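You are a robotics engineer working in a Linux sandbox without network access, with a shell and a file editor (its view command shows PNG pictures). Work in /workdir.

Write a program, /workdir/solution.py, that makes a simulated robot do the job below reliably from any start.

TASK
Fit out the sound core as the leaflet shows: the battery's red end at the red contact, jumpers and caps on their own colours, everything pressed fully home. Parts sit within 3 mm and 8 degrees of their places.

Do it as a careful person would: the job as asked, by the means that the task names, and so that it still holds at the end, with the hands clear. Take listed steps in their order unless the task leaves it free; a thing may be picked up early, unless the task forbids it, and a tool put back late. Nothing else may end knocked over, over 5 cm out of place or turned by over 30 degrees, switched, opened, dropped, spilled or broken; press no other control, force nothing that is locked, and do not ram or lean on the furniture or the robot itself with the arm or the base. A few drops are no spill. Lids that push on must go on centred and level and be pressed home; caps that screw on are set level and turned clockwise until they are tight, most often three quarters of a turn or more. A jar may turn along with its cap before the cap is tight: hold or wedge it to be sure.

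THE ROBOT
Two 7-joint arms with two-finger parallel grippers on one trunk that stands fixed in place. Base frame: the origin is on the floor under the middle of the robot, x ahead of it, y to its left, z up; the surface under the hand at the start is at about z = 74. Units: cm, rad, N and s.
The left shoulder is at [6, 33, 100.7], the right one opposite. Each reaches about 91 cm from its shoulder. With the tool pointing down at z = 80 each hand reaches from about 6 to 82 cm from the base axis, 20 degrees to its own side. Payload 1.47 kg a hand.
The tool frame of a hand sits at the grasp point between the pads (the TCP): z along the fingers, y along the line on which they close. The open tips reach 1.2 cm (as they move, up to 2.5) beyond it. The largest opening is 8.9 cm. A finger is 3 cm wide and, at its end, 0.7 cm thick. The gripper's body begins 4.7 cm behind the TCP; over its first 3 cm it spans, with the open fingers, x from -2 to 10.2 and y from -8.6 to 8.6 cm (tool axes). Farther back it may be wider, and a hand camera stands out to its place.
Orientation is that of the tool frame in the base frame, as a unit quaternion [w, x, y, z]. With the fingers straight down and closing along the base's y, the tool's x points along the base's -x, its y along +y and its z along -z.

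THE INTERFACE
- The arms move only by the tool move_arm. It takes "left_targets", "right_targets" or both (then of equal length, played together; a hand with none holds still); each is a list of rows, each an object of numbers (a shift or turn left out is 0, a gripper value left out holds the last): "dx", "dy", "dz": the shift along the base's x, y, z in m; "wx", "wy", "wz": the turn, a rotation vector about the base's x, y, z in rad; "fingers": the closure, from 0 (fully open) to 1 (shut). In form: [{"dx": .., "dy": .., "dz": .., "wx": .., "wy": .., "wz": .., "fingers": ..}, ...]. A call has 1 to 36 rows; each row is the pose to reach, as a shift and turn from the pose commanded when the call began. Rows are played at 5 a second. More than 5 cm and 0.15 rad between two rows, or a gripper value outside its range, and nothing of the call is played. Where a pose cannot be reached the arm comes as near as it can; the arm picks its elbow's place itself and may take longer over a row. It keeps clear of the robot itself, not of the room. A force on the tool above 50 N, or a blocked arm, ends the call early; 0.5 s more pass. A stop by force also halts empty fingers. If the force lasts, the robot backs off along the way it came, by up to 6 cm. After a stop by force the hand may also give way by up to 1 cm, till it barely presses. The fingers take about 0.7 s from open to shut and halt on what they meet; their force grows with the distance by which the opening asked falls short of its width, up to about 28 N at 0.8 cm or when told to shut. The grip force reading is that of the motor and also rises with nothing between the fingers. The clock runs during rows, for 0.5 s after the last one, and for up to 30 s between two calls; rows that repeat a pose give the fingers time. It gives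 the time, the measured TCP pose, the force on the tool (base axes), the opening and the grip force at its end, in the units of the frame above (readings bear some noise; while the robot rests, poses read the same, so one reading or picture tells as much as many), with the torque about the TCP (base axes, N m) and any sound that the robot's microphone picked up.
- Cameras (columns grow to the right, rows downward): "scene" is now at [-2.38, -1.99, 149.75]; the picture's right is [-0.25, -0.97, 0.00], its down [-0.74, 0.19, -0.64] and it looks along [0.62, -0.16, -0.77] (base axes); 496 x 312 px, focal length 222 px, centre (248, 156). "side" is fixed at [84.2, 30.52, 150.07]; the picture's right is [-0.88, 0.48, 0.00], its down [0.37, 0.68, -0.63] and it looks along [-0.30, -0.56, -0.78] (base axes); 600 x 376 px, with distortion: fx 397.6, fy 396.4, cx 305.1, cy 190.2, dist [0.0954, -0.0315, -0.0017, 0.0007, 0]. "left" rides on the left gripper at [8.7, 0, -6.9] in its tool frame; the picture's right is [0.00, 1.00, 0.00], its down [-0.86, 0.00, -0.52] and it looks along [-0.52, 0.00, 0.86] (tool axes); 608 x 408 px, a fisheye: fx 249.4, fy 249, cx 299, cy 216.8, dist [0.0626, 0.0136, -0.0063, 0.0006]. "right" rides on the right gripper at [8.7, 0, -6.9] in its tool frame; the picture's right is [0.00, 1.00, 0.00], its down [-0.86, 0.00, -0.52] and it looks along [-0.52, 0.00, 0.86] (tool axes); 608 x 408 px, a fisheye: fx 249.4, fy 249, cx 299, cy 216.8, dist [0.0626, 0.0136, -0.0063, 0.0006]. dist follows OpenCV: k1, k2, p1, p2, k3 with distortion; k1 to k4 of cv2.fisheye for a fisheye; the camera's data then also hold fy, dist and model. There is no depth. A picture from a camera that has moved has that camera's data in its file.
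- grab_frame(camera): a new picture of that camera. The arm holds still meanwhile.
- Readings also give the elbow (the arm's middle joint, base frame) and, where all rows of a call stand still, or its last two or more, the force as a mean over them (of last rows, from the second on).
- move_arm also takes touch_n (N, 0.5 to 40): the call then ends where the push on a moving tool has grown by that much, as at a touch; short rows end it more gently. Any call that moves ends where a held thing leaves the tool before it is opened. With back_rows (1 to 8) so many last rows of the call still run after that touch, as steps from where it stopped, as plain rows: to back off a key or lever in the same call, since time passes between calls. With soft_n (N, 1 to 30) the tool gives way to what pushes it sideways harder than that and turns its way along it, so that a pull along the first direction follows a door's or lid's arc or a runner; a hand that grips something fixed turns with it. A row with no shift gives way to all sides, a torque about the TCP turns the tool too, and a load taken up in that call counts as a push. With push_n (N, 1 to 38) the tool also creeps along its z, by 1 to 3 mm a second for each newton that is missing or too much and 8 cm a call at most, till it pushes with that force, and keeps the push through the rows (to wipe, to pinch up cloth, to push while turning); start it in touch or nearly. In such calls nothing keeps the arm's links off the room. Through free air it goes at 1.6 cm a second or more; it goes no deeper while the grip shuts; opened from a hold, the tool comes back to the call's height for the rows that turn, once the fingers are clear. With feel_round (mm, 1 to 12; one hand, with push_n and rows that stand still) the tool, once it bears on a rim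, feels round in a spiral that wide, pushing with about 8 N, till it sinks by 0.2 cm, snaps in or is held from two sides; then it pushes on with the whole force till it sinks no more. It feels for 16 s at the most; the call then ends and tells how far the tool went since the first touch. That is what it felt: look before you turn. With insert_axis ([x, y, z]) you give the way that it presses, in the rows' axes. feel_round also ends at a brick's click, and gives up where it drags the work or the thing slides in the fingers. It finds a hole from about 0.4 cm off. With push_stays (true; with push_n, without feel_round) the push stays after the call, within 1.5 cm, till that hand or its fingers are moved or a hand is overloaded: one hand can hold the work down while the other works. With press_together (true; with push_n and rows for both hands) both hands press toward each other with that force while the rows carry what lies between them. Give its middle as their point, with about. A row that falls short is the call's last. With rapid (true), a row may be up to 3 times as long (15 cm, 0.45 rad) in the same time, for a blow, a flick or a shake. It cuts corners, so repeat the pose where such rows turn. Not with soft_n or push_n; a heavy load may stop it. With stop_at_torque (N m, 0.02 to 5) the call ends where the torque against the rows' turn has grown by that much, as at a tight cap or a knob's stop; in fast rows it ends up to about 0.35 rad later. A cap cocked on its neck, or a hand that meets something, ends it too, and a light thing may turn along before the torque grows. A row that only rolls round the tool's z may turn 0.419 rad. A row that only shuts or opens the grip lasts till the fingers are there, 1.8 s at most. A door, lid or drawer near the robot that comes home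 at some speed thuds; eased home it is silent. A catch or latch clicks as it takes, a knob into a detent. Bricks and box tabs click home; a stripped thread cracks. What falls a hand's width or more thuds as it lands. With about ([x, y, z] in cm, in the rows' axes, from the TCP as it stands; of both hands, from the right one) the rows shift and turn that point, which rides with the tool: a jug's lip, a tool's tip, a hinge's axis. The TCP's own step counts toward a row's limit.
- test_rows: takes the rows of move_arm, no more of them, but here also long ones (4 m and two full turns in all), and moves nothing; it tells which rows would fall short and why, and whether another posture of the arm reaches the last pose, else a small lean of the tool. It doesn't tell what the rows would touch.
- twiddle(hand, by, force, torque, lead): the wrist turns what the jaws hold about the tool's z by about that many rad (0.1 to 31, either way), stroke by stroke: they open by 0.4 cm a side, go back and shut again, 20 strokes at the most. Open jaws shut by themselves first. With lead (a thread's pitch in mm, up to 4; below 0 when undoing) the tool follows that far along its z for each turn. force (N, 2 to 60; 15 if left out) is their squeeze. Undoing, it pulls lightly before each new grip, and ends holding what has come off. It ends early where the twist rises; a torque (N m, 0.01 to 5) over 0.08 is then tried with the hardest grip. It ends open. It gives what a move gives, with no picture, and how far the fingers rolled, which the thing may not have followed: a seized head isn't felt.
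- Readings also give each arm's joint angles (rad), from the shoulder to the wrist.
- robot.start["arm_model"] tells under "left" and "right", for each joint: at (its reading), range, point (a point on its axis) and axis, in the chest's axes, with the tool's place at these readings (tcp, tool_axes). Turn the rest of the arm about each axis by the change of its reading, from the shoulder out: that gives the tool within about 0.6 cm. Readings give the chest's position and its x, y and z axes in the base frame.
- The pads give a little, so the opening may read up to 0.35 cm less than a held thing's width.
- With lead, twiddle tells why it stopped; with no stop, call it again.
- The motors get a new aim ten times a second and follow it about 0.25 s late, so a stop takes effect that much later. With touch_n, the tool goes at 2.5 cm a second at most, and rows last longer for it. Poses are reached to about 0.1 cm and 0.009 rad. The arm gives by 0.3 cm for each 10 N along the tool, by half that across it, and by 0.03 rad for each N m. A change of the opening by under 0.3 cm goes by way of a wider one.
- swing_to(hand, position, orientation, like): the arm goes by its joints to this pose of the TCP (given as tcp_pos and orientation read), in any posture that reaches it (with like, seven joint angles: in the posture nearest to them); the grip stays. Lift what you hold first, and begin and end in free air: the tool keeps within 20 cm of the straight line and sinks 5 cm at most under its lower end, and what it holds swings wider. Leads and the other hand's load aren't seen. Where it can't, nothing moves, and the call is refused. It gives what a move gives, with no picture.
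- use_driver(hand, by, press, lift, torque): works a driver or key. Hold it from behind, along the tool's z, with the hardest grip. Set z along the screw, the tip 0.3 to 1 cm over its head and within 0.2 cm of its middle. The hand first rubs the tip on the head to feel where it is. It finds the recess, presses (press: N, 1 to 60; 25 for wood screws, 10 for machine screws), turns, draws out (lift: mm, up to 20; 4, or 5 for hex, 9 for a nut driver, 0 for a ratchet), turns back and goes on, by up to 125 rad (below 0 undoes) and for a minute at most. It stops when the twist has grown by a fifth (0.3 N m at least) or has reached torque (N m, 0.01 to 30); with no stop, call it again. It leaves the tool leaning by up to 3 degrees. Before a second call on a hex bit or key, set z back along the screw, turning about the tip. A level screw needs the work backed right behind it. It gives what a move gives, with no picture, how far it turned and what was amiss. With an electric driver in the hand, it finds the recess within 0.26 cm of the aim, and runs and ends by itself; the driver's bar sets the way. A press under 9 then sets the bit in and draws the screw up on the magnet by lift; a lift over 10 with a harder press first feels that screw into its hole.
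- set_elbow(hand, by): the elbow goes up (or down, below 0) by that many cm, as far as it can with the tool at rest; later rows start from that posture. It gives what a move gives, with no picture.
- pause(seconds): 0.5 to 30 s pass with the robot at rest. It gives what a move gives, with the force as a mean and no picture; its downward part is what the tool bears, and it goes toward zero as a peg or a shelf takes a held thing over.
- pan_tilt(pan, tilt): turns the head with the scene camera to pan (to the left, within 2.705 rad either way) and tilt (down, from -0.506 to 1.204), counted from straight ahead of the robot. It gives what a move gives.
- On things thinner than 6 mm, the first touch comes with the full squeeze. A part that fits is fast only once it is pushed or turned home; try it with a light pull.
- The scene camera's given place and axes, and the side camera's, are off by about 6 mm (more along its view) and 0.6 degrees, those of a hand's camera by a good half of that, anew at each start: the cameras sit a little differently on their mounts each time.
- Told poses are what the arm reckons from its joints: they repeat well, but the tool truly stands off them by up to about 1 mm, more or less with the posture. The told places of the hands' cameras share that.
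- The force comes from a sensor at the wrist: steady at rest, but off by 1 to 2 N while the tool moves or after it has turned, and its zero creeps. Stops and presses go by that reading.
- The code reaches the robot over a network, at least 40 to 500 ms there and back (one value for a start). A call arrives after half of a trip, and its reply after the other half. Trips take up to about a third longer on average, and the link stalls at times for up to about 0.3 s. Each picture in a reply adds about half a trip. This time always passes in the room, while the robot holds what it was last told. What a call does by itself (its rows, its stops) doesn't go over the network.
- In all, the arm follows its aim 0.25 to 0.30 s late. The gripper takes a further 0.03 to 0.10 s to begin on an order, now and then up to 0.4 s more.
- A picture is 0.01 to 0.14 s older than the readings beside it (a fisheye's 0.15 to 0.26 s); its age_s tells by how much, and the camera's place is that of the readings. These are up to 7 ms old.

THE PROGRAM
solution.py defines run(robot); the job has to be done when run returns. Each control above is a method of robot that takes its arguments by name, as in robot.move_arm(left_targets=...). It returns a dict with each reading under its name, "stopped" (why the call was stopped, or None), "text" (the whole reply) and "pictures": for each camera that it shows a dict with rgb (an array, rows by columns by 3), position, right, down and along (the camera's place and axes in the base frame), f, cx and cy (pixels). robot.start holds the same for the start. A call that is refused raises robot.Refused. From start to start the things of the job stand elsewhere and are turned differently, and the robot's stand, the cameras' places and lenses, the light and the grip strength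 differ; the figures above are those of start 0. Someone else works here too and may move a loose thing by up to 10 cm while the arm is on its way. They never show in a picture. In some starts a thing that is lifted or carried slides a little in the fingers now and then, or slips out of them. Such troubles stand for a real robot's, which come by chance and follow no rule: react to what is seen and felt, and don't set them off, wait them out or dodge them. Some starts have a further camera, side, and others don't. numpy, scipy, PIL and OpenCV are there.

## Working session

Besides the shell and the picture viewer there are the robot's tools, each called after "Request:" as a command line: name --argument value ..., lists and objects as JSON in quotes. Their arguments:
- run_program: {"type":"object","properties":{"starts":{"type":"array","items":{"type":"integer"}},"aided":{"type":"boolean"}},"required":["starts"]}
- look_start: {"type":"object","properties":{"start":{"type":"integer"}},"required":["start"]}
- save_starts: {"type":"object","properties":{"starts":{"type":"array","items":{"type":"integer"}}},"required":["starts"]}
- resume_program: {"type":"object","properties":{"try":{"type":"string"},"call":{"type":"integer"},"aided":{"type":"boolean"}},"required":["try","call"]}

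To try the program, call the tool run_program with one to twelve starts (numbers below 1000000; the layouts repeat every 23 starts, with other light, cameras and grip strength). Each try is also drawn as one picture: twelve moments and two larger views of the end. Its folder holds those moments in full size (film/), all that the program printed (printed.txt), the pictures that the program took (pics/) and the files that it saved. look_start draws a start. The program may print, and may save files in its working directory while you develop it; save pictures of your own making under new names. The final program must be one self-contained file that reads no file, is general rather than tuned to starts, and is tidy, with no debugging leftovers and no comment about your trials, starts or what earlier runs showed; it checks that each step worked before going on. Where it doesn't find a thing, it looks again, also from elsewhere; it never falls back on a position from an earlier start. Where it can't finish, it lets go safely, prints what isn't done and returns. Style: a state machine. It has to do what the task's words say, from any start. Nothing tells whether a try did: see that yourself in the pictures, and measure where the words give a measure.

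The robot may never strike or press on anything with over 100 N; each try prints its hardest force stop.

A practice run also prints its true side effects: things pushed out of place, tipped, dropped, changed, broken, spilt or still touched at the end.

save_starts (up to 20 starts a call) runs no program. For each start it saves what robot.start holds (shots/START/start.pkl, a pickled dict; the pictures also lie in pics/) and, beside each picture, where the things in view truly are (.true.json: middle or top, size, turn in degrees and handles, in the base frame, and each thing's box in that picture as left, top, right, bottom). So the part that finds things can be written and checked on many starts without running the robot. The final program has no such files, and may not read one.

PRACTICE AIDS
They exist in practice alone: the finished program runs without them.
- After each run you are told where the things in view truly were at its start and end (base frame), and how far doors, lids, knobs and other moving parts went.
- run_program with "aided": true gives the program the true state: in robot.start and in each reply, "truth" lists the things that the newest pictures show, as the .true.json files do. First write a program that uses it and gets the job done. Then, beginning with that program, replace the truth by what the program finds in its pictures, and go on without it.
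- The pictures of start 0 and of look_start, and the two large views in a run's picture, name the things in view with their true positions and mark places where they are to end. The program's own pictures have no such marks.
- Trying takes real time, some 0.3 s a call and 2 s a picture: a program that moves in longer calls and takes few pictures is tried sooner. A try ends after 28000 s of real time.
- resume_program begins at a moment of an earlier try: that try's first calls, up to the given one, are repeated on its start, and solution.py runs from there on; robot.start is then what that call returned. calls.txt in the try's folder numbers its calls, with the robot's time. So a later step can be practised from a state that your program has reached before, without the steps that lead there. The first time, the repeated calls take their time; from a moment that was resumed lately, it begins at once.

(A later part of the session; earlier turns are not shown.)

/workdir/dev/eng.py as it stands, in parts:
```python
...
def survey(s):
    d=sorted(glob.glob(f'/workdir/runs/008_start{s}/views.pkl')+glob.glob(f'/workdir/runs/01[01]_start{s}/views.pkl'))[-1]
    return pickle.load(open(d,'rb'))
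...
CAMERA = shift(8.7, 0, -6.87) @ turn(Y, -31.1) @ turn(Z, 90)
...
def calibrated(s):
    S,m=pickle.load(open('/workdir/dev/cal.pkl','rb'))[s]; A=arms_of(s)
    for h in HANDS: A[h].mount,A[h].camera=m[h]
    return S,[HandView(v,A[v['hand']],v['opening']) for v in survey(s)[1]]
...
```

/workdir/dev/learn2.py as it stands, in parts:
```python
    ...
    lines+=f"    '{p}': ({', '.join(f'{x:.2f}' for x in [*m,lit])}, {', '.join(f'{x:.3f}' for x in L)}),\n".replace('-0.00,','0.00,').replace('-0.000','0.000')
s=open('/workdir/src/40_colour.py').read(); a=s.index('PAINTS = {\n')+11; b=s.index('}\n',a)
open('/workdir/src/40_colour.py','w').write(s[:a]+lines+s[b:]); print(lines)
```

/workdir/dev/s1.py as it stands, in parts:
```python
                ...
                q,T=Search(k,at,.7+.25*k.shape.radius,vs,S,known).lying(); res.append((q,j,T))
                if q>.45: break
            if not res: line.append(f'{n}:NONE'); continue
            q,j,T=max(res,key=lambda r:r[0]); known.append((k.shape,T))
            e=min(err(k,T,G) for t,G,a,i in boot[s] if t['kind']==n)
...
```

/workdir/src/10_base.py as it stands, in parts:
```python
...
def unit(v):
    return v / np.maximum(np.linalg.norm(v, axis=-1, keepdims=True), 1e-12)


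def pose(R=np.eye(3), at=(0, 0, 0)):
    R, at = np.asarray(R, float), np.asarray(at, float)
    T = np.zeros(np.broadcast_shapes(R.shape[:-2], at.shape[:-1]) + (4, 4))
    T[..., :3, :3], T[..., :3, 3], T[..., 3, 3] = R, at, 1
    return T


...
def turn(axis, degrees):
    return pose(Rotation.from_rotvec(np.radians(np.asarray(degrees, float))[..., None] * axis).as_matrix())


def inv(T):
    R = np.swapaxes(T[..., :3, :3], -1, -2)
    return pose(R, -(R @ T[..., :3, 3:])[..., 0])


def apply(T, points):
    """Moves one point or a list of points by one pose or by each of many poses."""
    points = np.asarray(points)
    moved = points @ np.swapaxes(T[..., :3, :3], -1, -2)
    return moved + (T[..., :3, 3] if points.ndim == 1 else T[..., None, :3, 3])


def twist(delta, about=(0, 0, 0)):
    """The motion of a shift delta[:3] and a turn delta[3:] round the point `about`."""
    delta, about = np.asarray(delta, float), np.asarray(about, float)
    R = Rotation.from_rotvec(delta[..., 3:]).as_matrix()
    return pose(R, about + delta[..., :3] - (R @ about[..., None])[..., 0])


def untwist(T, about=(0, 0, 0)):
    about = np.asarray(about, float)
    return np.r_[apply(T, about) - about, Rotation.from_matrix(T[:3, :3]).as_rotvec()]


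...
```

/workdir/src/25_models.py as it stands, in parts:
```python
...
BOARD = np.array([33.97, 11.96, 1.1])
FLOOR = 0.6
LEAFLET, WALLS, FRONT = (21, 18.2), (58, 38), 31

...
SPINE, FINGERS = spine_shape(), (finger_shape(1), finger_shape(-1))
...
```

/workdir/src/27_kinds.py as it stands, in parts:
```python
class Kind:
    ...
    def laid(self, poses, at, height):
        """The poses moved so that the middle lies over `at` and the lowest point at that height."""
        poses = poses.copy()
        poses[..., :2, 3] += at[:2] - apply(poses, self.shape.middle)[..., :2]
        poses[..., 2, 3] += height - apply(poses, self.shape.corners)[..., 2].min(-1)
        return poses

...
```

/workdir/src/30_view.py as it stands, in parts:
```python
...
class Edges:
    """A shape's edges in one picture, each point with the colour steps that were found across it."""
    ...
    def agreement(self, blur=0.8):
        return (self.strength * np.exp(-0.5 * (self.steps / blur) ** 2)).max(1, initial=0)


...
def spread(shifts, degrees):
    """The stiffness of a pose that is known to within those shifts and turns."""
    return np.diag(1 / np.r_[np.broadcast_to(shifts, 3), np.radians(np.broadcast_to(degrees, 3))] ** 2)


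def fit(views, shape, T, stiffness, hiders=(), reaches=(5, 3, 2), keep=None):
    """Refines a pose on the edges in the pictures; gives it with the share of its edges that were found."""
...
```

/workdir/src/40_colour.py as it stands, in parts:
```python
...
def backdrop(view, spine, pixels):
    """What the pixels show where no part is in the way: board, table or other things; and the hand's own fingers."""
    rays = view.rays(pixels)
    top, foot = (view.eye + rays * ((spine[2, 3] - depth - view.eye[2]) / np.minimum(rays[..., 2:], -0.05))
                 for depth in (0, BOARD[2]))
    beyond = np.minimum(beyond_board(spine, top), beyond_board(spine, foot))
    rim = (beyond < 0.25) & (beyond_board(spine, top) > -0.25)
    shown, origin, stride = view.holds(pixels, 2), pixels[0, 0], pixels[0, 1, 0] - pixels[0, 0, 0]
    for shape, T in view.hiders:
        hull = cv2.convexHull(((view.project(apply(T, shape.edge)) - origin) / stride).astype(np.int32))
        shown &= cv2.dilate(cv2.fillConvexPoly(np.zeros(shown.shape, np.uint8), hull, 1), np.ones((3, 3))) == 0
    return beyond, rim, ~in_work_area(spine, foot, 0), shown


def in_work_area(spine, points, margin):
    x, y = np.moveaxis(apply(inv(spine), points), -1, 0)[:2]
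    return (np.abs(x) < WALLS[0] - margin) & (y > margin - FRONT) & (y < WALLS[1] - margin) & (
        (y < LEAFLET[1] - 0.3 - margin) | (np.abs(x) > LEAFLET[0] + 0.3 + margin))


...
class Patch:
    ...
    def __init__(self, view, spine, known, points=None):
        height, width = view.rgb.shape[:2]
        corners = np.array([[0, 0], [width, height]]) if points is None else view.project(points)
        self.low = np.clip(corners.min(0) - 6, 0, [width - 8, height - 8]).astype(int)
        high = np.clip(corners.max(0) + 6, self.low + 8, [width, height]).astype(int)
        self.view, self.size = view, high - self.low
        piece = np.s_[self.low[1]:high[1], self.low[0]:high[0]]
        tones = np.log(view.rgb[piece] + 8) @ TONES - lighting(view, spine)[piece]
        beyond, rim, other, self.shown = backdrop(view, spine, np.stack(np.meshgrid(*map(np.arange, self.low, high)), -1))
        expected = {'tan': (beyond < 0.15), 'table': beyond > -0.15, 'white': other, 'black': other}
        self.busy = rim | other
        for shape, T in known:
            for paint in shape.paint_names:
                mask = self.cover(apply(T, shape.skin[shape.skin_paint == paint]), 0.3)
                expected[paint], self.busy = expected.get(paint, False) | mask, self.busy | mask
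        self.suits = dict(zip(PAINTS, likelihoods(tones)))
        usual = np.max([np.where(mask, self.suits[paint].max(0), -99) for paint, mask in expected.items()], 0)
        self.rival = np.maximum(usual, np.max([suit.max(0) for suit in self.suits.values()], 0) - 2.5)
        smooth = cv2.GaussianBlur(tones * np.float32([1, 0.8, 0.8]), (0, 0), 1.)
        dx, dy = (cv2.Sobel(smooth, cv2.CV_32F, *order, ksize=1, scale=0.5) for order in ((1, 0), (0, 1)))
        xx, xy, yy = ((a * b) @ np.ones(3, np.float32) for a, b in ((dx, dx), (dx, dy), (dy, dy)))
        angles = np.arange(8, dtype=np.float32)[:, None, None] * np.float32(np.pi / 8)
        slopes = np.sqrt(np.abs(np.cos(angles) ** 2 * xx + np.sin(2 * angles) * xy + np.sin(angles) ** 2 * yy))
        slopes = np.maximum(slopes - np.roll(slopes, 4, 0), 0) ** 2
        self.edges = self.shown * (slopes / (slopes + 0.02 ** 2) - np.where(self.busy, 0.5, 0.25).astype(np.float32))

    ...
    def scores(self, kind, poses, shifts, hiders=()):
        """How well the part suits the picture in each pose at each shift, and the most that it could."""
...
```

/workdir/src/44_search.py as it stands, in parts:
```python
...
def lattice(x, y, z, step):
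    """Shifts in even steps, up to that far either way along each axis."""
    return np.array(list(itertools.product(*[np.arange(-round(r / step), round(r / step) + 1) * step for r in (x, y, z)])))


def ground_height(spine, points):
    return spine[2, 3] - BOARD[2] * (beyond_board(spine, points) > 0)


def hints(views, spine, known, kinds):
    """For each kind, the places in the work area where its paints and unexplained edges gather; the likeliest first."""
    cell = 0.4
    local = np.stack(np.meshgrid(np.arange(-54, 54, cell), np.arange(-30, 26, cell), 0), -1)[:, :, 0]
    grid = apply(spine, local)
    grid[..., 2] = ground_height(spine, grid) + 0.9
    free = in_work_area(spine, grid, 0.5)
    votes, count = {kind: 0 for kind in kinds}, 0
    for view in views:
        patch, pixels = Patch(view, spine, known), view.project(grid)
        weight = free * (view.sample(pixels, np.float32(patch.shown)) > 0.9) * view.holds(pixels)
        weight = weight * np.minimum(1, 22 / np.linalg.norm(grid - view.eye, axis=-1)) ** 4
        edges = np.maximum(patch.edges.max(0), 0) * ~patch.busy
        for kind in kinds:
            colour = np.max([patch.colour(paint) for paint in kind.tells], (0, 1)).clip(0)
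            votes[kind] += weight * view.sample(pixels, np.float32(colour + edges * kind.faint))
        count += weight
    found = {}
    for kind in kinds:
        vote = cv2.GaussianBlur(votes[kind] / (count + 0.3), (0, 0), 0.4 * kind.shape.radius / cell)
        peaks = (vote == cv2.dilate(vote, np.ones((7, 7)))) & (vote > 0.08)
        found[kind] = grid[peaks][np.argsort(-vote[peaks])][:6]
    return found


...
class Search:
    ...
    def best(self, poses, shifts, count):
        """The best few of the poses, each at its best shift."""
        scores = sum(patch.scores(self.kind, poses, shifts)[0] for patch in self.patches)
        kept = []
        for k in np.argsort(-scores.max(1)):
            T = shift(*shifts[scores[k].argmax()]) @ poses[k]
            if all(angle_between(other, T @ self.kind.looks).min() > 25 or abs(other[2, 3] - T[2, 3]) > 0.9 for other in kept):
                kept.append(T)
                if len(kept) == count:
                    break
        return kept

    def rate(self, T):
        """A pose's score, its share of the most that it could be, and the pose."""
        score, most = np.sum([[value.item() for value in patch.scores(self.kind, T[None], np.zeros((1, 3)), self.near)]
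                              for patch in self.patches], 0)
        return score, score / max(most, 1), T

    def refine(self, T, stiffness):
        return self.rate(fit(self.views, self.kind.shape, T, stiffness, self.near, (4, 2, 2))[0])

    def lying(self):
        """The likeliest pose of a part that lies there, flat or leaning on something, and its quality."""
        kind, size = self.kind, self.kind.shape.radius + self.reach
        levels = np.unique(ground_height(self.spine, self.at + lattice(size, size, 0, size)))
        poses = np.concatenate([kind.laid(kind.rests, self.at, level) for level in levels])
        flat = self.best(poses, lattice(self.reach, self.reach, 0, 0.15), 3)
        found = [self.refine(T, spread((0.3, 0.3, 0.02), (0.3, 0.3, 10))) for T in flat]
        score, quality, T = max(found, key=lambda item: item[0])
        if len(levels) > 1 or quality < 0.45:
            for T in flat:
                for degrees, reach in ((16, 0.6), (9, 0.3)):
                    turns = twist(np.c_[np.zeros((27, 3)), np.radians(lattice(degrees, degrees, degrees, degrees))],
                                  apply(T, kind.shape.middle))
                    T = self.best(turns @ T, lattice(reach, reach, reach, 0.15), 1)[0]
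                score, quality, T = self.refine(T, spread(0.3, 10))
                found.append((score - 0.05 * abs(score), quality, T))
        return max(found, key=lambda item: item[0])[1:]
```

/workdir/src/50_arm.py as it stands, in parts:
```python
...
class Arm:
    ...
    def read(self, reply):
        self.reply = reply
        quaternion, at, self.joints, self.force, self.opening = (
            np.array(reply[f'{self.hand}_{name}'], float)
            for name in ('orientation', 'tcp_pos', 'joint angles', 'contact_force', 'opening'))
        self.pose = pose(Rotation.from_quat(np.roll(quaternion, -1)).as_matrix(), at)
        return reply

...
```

View /workdir/pics/a.png

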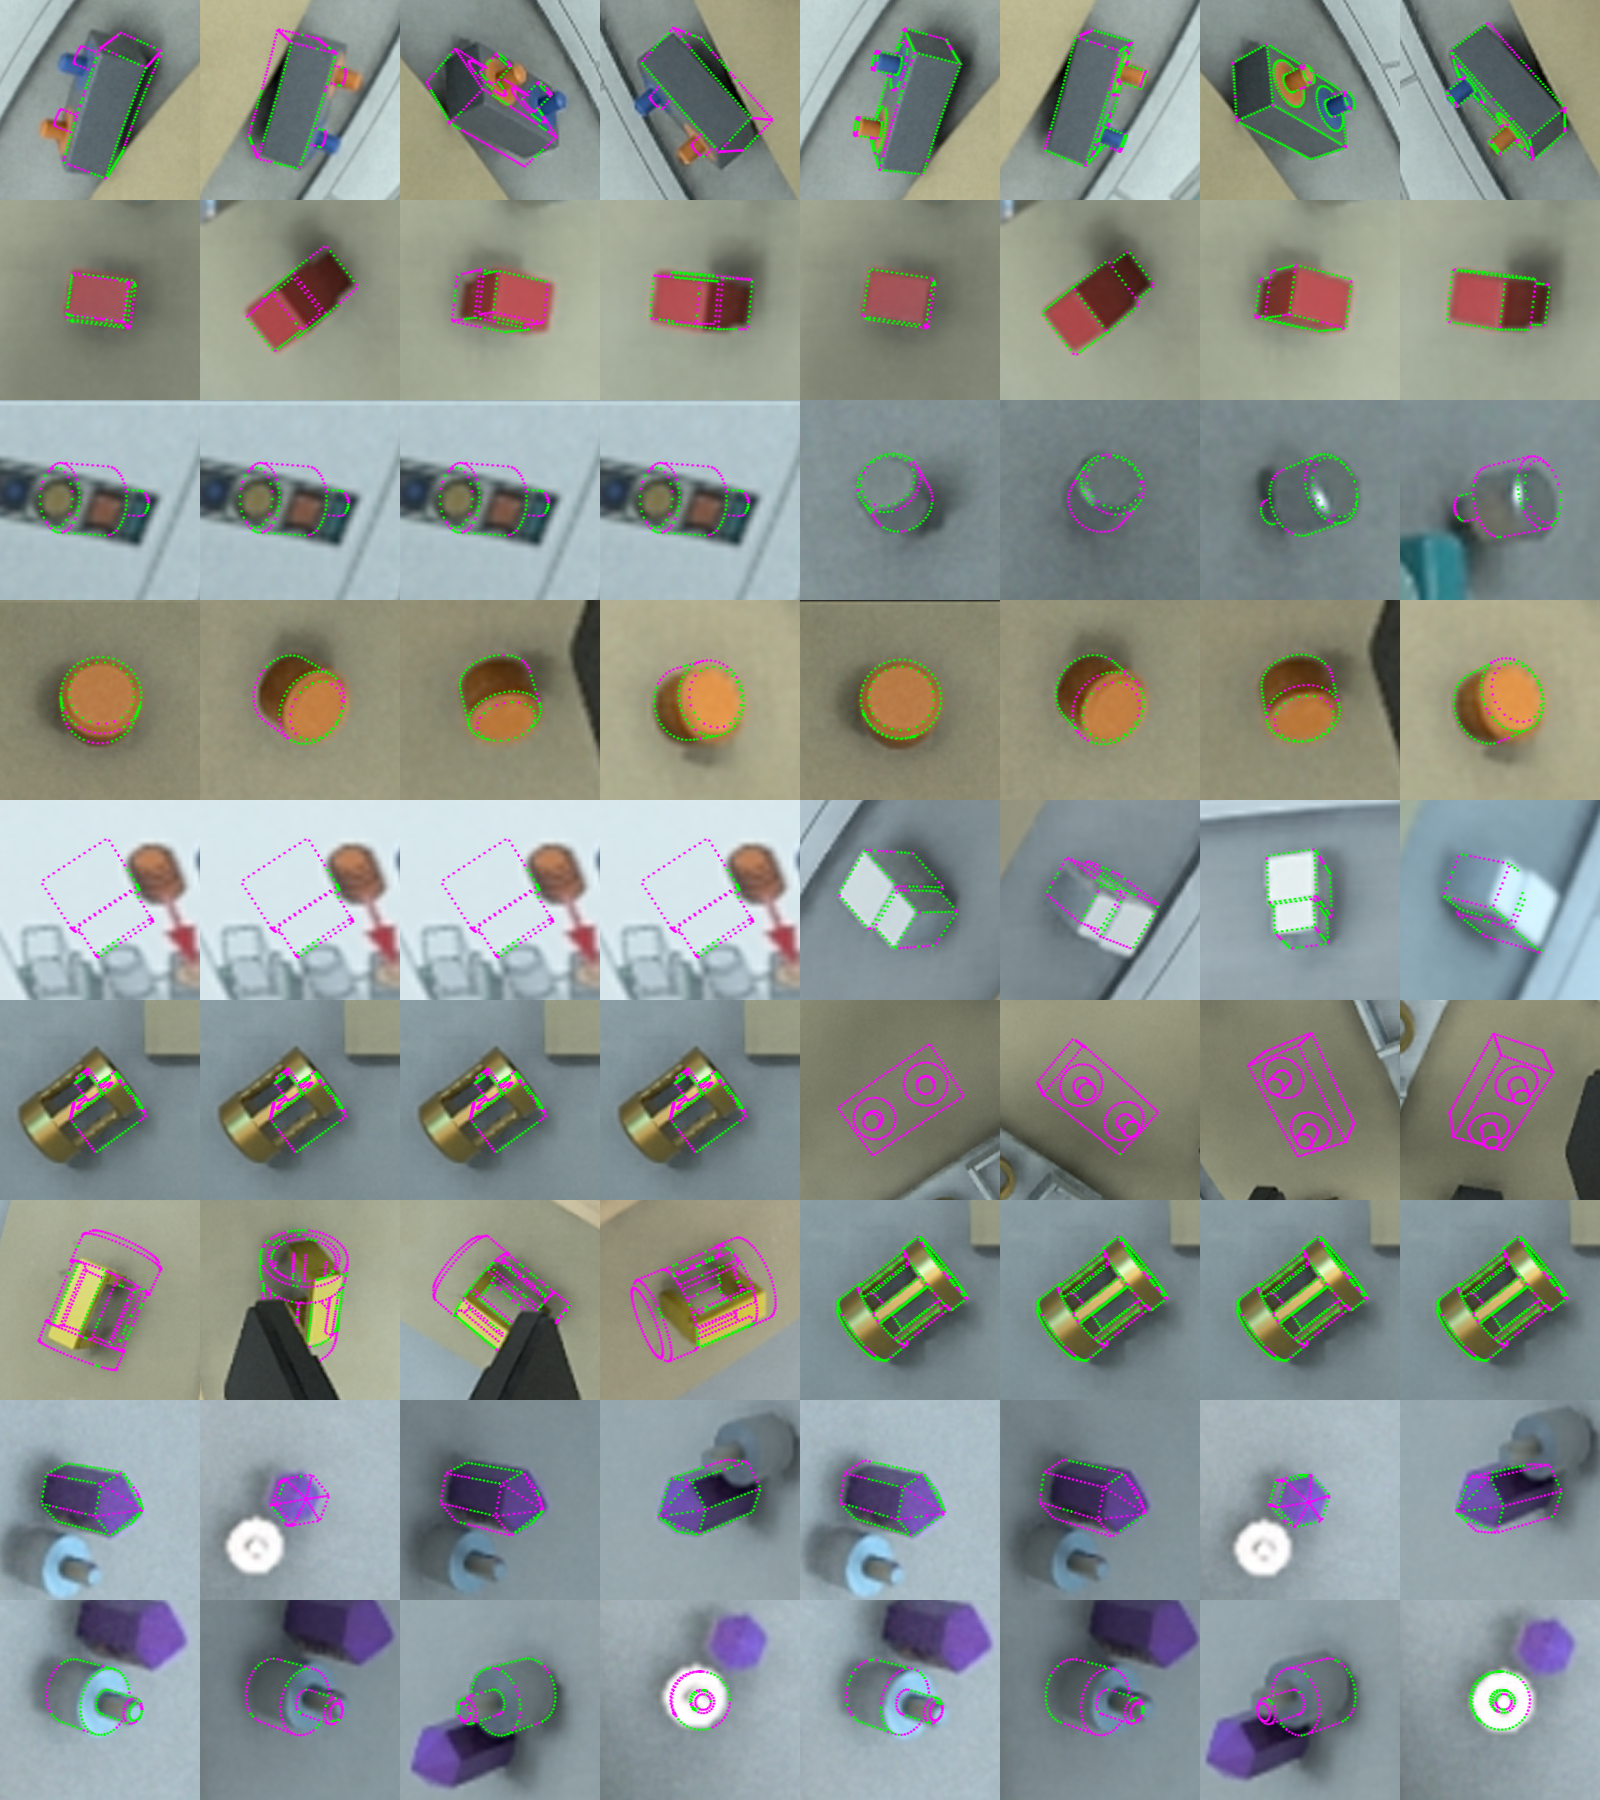

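```bash
cd /workdir/dev; cat > c2.py <<'E'
from eng import *
for s in (19,14,4):
    S,V=calibrated(s); raw=survey(s)[1]; print(s,[k for k in raw[0] if k!='rgb'])
    for v,r in zip(V,raw):
        keep=lambda at:np.linalg.norm(at-v.eye,axis=1)<30
        T,a=fit([v],SPINE,S,spread((.3,.3,.01),(.01,.01,.3)),keep=keep,reaches=(6,4,2,2)); e=Edges(v,SPINE,S,2,keep=keep)
        d=untwist(v.told@inv(r['tool']@CAMERA),v.eye)
        print(' ',r['hand'],len(e.at),round(e.agreement().mean(),2) if len(e.at) else None,round(a,2),untwist(T@inv(S),e.at.mean(0) if len(e.at) else S[:3,3])[:3].round(2),r.get('age_s'),d[:3].round(2),np.degrees(d[3:]).round(2))
E
python c2.py 2>/dev/null; head -12 ../runs/010_start19/calls.txt | cut -c1-150
```

```text
19 ['position', 'right', 'down', 'along', 'f', 'cx', 'cy', 'fy', 'dist', 'model', 'age_s', 'hand', 'kind', 'tool', 'before', 'q', 'opening']
  right 2297 0.59 0.74 [-0.07  0.05  0.  ] 0.184 [-0.03 -0.02 -0.03] [-0.14  0.11  0.06]
  right 1166 0.7 0.72 [-0.02 -0.01  0.  ] 0.2 [-0.04 -0.04 -0.05] [-0.13  0.12  0.06]
  right 5 0.8 0.14 [-0.02  0.02  0.  ] 0.184 [-0.04 -0.05 -0.03] [-0.02  0.08  0.09]
  right 451 0.52 0.65 [ 0.12  0.06 -0.  ] 0.19 [-0.07  0.05 -0.02] [-0.04  0.08  0.04]
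  right 1456 0.72 0.72 [-0.    0.01  0.  ] 0.184 [-0.08  0.   -0.04] [0.03 0.19 0.05]
  right 2644 0.62 0.7 [-0.05 -0.03  0.  ] 0.187 [-0.1  -0.03 -0.02] [0.05 0.1  0.14]
  right 1941 0.32 0.75 [-0.13  0.04  0.01] 0.185 [-0.04  0.05  0.01] [0.04 0.05 0.03]
  right 2253 0.43 0.72 [-0.07 -0.01  0.05] 0.168 [-0.07  0.06  0.01] [0.01 0.18 0.08]
  right 1783 0.55 0.69 [-0.01 -0.09  0.01] 0.171 [-0.06  0.02 -0.03] [-0.05  0.11  0.02]
  right 2092 0.41 0.73 [-0.09  0.1  -0.01] 0.177 [-0.02  0.01 -0.04] [-0.13  0.11  0.03]
  left 2326 0.5 0.7 [ 0.15 -0.    0.03] 0.238 [ 0.06  0.01 -0.03] [ 0.02 -0.02  0.12]
  left 1107 0.5 0.65 [ 0.13 -0.03  0.  ] 0.241 [0.1  0.02 0.01] [0.05 0.17 0.04]
  left 33 0.69 0.83 [ 0.09 -0.04  0.  ] 0.234 [ 0.1   0.01 -0.01] [ 0.03  0.11 -0.  ]
  left 505 0.56 0.7 [-0.11 -0.04 -0.  ] 0.241 [ 0.03 -0.04  0.  ] [ 0.03  0.16 -0.03]
  left 1367 0.46 0.64 [-0.1  -0.13  0.  ] 0.221 [ 0.04 -0.    0.03] [-0.08  0.16  0.02]
  left 2649 0.49 0.67 [-0.05 -0.15  0.02] 0.238 [0.03 0.01 0.01] [-0.07  0.03  0.  ]
  left 1960 0.28 0.59 [ 0.24 -0.02  0.07] 0.229 [ 0.11 -0.    0.03] [ 0.   -0.03  0.07]
  left 2285 0.54 0.73 [ 0.03  0.04 -0.03] 0.215 [0.06 0.01 0.03] [0.05 0.04 0.1 ]
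  left 1933 0.44 0.67 [ 0.12  0.01 -0.03] 0.244 [ 0.07 -0.05  0.03] [-0.06  0.08  0.07]
  left 2245 0.34 0.7 [ 0.25 -0.02  0.03] 0.246 [ 0.1  -0.05  0.04] [-0.07  0.1   0.06]
14 ['position', 'right', 'down', 'along', 'f', 'cx', 'cy', 'fy', 'dist', 'model', 'age_s', 'hand', 'kind', 'tool', 'before', 'q', 'opening']
  right 2294 0.52 0.61 [-0.07 -0.03  0.  ] 0.178 [-0.04 -0.04 -0.05] [-0.05  0.12 -0.04]
  right 1201 0.52 0.56 [-0.04 -0.03  0.  ] 0.203 [-0.04 -0.04 -0.04] [-0.11  0.09 -0.08]
  right 23 0.54 0.75 [-0.03 -0.12 -0.  ] 0.195 [-0.06 -0.08  0.02] [-0.06  0.1  -0.06]
  right 533 0.43 0.56 [ 0.14 -0.04  0.  ] 0.2 [ 0.01 -0.02 -0.06] [ 0.01  0.21 -0.08]
  right 1592 0.59 0.59 [-0.01 -0.03  0.  ] 0.191 [-0.15  0.    0.  ] [ 0.02  0.06 -0.04]
  right 2707 0.51 0.58 [-0.04 -0.06  0.01] 0.203 [-0.06 -0.06 -0.03] [ 0.06  0.15 -0.04]
  right 2307 0.36 0.64 [-0.09 -0.03 -0.05] 0.179 [-0.02  0.03 -0.07] [-0.    0.05 -0.14]
  right 2448 0.37 0.62 [-0.08 -0.04  0.01] 0.198 [-0.09  0.02  0.01] [-0.02  0.13 -0.09]
  right 2299 0.31 0.63 [-0.09  0.06  0.03] 0.204 [-0.09 -0.02  0.04] [ 0.03  0.08 -0.11]
  right 2465 0.47 0.64 [-0.06  0.03 -0.  ] 0.185 [-0.01 -0.02 -0.02] [ 0.01  0.08 -0.08]
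  left 2282 0.57 0.75 [ 0.1  0.  -0. ] 0.236 [0.14 0.08 0.02] [0.08 0.16 0.02]
  left 1039 0.63 0.69 [-0.05  0.01 -0.  ] 0.223 [ 0.09  0.06 -0.  ] [ 0.06  0.14 -0.07]
  left 0 None 0.0 [0. 0. 0.] 0.248 [ 0.09  0.07 -0.02] [0.16 0.07 0.02]
  left 484 0.53 0.72 [-0.04  0.14 -0.  ] 0.247 [0.04 0.04 0.  ] [ 0.07  0.1  -0.03]
  left 1261 0.65 0.71 [0.03 0.06 0.  ] 0.221 [0.04 0.02 0.  ] [-0.02  0.17 -0.06]
  left 2561 0.61 0.71 [ 0.06  0.02 -0.  ] 0.248 [ 0.06  0.04 -0.01] [ 0.05  0.24 -0.03]
  left 1898 0.62 0.73 [ 0.03  0.09 -0.05] 0.249 [ 0.07  0.07 -0.03] [ 0.1   0.12 -0.06]
  left 2214 0.52 0.75 [ 0.08 -0.04  0.07] 0.24 [0.07 0.03 0.08] [ 0.09  0.11 -0.05]
  left 1857 0.48 0.71 [ 0.07 -0.04  0.01] 0.232 [0.09 0.01 0.05] [-0.01  0.16 -0.01]
  left 2159 0.4 0.71 [ 0.08 -0.17  0.04] 0.227 [ 0.09 -0.04  0.1 ] [-0.1   0.06 -0.06]
4 ['position', 'right', 'down', 'along', 'f', 'cx', 'cy', 'fy', 'dist', 'model', 'age_s', 'hand', 'kind', 'tool', 'before', 'q', 'opening']
  right 2358 0.64 0.68 [-0.03 -0.01  0.  ] 0.195 [-0.01 -0.06 -0.03] [-0.11  0.03 -0.08]
  right 1232 0.63 0.66 [ 0. -0.  0.] 0.214 [-0.02 -0.03 -0.01] [-0.12  0.1  -0.09]
  right 35 0.72 0.7 [ 0.01 -0.04 -0.  ] 0.223 [-0.03  0.   -0.02] [-0.09  0.06 -0.  ]
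  right 471 0.6 0.61 [ 0.03 -0.   -0.  ] 0.225 [-0.11  0.02 -0.02] [-0.15  0.09  0.03]
  right 1465 0.63 0.63 [-0.01  0.    0.  ] 0.21 [-0.09 -0.06 -0.03] [-0.02  0.17 -0.08]
  right 2598 0.61 0.65 [-0.03  0.04  0.  ] 0.195 [-0.07  0.08 -0.03] [-0.14  0.06 -0.04]
  right 2246 0.58 0.69 [-0.05  0.02 -0.  ] 0.216 [-0.    0.04  0.  ] [0.06 0.04 0.04]
  right 1931 0.65 0.67 [-0.01  0.02 -0.  ] 0.197 [-0.07  0.    0.02] [ 0.01 -0.01 -0.18]
  right 2295 0.64 0.69 [-0.02  0.    0.01] 0.221 [-0.07 -0.03  0.02] [-0.15 -0.02 -0.1 ]
  right 2109 0.62 0.7 [-0.02  0.06  0.03] 0.222 [0.01 0.01 0.04] [-0.07  0.1  -0.07]
  left 2307 0.69 0.76 [ 0.03 -0.03  0.  ] 0.194 [ 0.07  0.08 -0.02] [-0.07 -0.01 -0.07]
  left 1053 0.68 0.71 [-0.03  0.02  0.  ] 0.209 [ 0.07  0.08 -0.02] [-0.02  0.04 -0.1 ]
  left 0 None 0.0 [-0.  0.  0.] 0.224 [ 0.06  0.07 -0.01] [ 0.    0.08 -0.11]
  left 309 0.75 0.79 [ 0.02 -0.03  0.  ] 0.203 [0.1  0.04 0.09] [-0.07  0.05 -0.03]
  left 1119 0.66 0.69 [-0.02  0.01  0.  ] 0.212 [ 0.01  0.08 -0.01] [-0.1   0.01 -0.03]
  left 2456 0.68 0.73 [ 0.02 -0.03  0.01] 0.213 [ 0.02 -0.01 -0.03] [-0.1   0.07 -0.05]
  left 1974 0.6 0.75 [0.05 0.01 0.01] 0.214 [0.11 0.08 0.04] [-0.1  -0.04  0.03]
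  left 2272 0.69 0.75 [ 0.02 -0.04  0.01] 0.195 [ 0.01 -0.03  0.01] [ 0.01  0.09 -0.14]
  left 1943 0.69 0.72 [ 0.02 -0.01 -0.  ] 0.21 [ 0.02 -0.03 -0.01] [-0.12  0.02 -0.12]
  left 2250 0.66 0.73 [ 0.   -0.05  0.01] 0.201 [ 0.11 -0.04 -0.01] [-0.08  0.04 -0.17]
1 3.9 s swing_to
2 7.2 s swing_to
3 10.8 s move_arm
4 10.9 s grab_frame
5 12.5 s move_arm
6 12.6 s grab_frame
7 14.2 s move_arm
8 14.2 s grab_frame
9 17.7 s move_arm
10 17.8 s grab_frame
11 19.4 s move_arm
12 19.4 s grab_frame
```

```bash
cd /workdir; head -6 runs/010_start4/calls.txt; python - <<'E'
p='/workdir/src/40_colour.py'; s=open(p).read()
s=s.replace('''    return beyond, rim, ~in_work_area(spine, foot, 0), shown
''','''    eye, way = apply(inv(spine), view.eye), rays @ spine[:3, :3]
    facing = Y - LEAN * Z
    sheet = eye + way * ((LEAFLET[1] - 0.3 + LEAN * BOARD[2] - eye @ facing) / np.maximum(way @ facing, 1e-3))[..., None]
    leaflet = (np.abs(sheet[..., 0]) < LEAFLET[0] + 0.3) & (sheet[..., 2] > -BOARD[2])
    return beyond, rim, leaflet | ~in_work_area(spine, foot, 0), shown
''')
s=s.replace("        self.busy = rim | other\n","        self.busy, self.open = rim | other, self.shown & ~other\n")
open(p,'w').write(s)
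p='/workdir/src/25_models.py'; s=open(p).read(); s=s.replace("LEAFLET, WALLS, FRONT = (21, 18.2), (58, 38), 31","LEAFLET, LEAN, WALLS, FRONT = (21, 18.2), 0.5, (58, 38), 31"); open(p,'w').write(s)
p='/workdir/src/44_search.py'; s=open(p).read()
s=s.replace("np.float32(patch.shown)","np.float32(patch.open)")
a=s.index("    def rate(self, T)")
s=s[:a]+'''    def refine(self, T, stiffness):
        """Fits a pose on the edges; gives its score, its quality from 0 to 1 and the pose."""
        T, agreement = fit(self.views, self.kind.shape, T, stiffness, self.near, (4, 2, 2))
        score, most = np.sum([[value.item() for value in patch.scores(self.kind, T[None], np.zeros((1, 3)), self.near)]
                              for patch in self.patches], 0)
        return score + agreement * most, (score / max(most, 1) + agreement) / 2, T

    def tumbled(self, T):
        """Like refine, after trying the part at tilts and heights round that pose."""
        for degrees, reach in ((16, 0.6), (9, 0.3)):
            turns = twist(np.c_[np.zeros((27, 3)), np.radians(lattice(degrees, degrees, degrees, degrees))],
                          apply(T, self.kind.shape.middle))
            T = self.best(turns @ T, lattice(reach, reach, reach, 0.15), 1)[0]
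        score, quality, T = self.refine(T, spread(0.3, 10))
        return score - 0.06 * abs(score), quality, T

    def lying(self):
        """The quality and the pose of the likeliest way in which the part lies there, flat or leaning on something."""
        kind, size = self.kind, self.kind.shape.radius + self.reach
        around = lattice(size, size, 0, size / 2)
        heights = ground_height(self.spine, self.at + around)
        levels, shifts = np.unique(heights), lattice(self.reach, self.reach, 0, 0.15)
        starts = self.best(np.concatenate([kind.laid(kind.rests, self.at, level) for level in levels]), shifts, 3)
        found = [self.refine(T, spread((0.3, 0.3, 0.03), (0.3, 0.3, 10))) for T in starts]
        quality = max(found, key=lambda item: item[0])[1]
        if len(levels) > 1 and quality > 0.1:
            tilt = turn(unit(np.cross((heights - heights.mean()) @ around, Z)), 25)
            starts = starts[:2] + self.best(kind.laid(tilt @ kind.leaning, self.at, levels[0]), shifts, 2)
        if len(starts) > 3 or 0.1 < quality < 0.45:
            found += [self.tumbled(T) for T in starts]
        return max(found, key=lambda item: item[0])[1:]
'''
s=s.replace("kind.leaning","kind.rests").replace("for patch in self.patches)\n        kept","for patch in self.patches[:3])\n        kept")
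open(p,'w').write(s)
E
cd dev; sed -i 's/if q>.45: break/if q>.47: break/; s/q,j,T=max(res,key=lambda r:r\[0\]); known.append((k.shape,T))/q,j,T=max(res,key=lambda r:r[0]); known+=[(k.shape,T)]*int(q>.3)/' s1.py; export OMP_NUM_THREADS=1 OPENBLAS_NUM_THREADS=1; (python s1.py "SURVEYED[:7]" a > o1.txt &  python s1.py "SURVEYED[7:]" b > o2.txt; wait); cat o1.txt o2.txt
```

```text
1 4.2 s swing_to
2 7.9 s swing_to
3 11.8 s move_arm
4 12.2 s grab_frame
5 14.3 s move_arm
6 14.7 s grab_frame
0 battery:0.75 sound c:0.63 switch :0.60 light m:0.66 cage:0.58 lens:0.68 crystal:0.62 clip:0.59 clip:0.54#1 speaker:0.59 red jum:0.69 orange :0.74 blue ca:0.70 white j:0.55 cutoff :0.58 t=30 hints 8
1 battery:0.78 sound c:0.59#1 switch :0.55#1(0.12) light m:0.67 cage:0.62 lens:0.71 crystal:0.64 clip:0.66 clip:0.61#1 speaker:0.57 red jum:0.63 orange :0.76 blue ca:0.71 white j:0.59 cutoff :0.50 t=26 hints 7
2 battery:0.77 sound c:0.62 switch :0.60 light m:0.61 cage:0.65 lens:0.62 crystal:0.64 clip:0.73 clip:0.70#1 speaker:0.63 red jum:0.71 orange :0.78 blue ca:0.74 white j:0.50 cutoff :0.56 t=20 hints 7
   3 orange cap found [18.151 -4.369  0.647] true [18.227 -4.399  0.611]
3 battery:0.73 sound c:0.54 switch :0.59 light m:0.58 cage:0.71 lens:0.69 crystal:0.64 clip:0.49 clip:0.65#1 speaker:0.58!!0.10/6 red jum:0.65 orange :0.68!!0.09/11 blue ca:0.76 white j:0.53 cutoff :0.53#1 t=27 hints 8
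4 battery:0.77 sound c:0.63#1 switch :0.58 light m:0.62 cage:0.56 lens:0.69 crystal:0.64 clip:0.69 clip:0.70#1 speaker:0.62 red jum:0.74 orange :0.77 blue ca:0.76 white j:0.60 cutoff :0.53 t=27 hints 7
5 battery:0.66 sound c:0.54#1 switch :0.56 light m:0.65 cage:0.63 lens:0.62 crystal:0.57 clip:0.59 clip:0.67#1 speaker:0.62 red jum:0.68 orange :0.74 blue ca:0.69 white j:0.59 cutoff :0.48#1 t=22 hints 7
6 battery:0.65 sound c:0.52#1 switch :0.51 light m:0.72 cage:0.50 lens:0.68 crystal:0.59 clip:0.57 clip:0.66#1 speaker:0.52 red jum:0.62 orange :0.75 blue ca:0.74 white j:0.43(0.17)!!0.07/6 cutoff :0.49 t=27 hints 8
8 battery:0.73 sound c:0.63#1 switch :0.62 light m:0.70 cage:0.63 lens:0.69 crystal:0.60 clip:0.64 clip:0.66#1 speaker:0.65 red jum:0.70 orange :0.77 blue ca:0.72 white j:0.69 cutoff :0.49 t=29 hints 9
9 battery:0.77 sound c:0.66#1 switch :0.64#2(0.21) light m:0.70 cage:0.57 lens:0.65 crystal:0.67 clip:0.67 clip:0.68#1 speaker:0.57 red jum:0.72 orange :0.72 blue ca:0.69 white j:0.68 cutoff :0.57 t=29 hints 7
11 battery:0.71 sound c:0.54#1 switch :0.62 light m:0.67 cage:0.57 lens:0.65!!0.17/1 crystal:0.64 clip:0.65 clip:0.56#1 speaker:0.53 red jum:0.62 orange :0.73 blue ca:0.69!!0.08/7 white j:0.50 cutoff :0.32(0.12) t=30 hints 7
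13 battery:0.70 sound c:0.58 switch :0.59 light m:0.70 cage:0.66 lens:0.68 crystal:0.59 clip:0.62 clip:0.67#1 speaker:0.48 red jum:0.62 orange :0.78 blue ca:0.78 white j:0.63 cutoff :0.53 t=28 hints 8
   14 white jumper found [-12.825  15.763  -0.24 ] true [-13.06   15.47   -0.244]
14 battery:0.72 sound c:0.59#1 switch :0.55 light m:0.68 cage:0.55 lens:0.68 crystal:0.56 clip:0.59 clip:0.66#1 speaker:0.62 red jum:0.56 orange :0.70 blue ca:0.66 white j:0.41(0.29)!!0.38/112 cutoff :0.54 t=29 hints 7
   16 switch block found [ 35.688 -13.6     0.296] true [9.98  5.056 1.054]
16 battery:0.65 sound c:0.63 switch :0.30#2(0.26)!!31.77/152 light m:0.74 cage:0.65 lens:0.74 crystal:0.69 clip:0.66 clip:0.68#1 speaker:0.63 red jum:0.67 orange :0.80 blue ca:0.65 white j:0.64 cutoff :0.56 t=34 hints 8
   19 crystal found [ -6.526 -16.253   0.227] true [ -6.46 -16.05   0.35]
   19 cutoff pin found [ -7.836 -15.208  -0.019] true [ -7.726 -15.022  -0.   ]
19 battery:0.63 sound c:0.57 switch :0.48 light m:0.70 cage:0.61 lens:0.60 crystal:0.54!!0.25/6 clip:0.59 clip:0.66#1 speaker:0.61 red jum:0.66 orange :0.69 blue ca:0.69 white j:0.43(0.27) cutoff :0.41(0.21)!!0.22/1 t=40 hints 10
```

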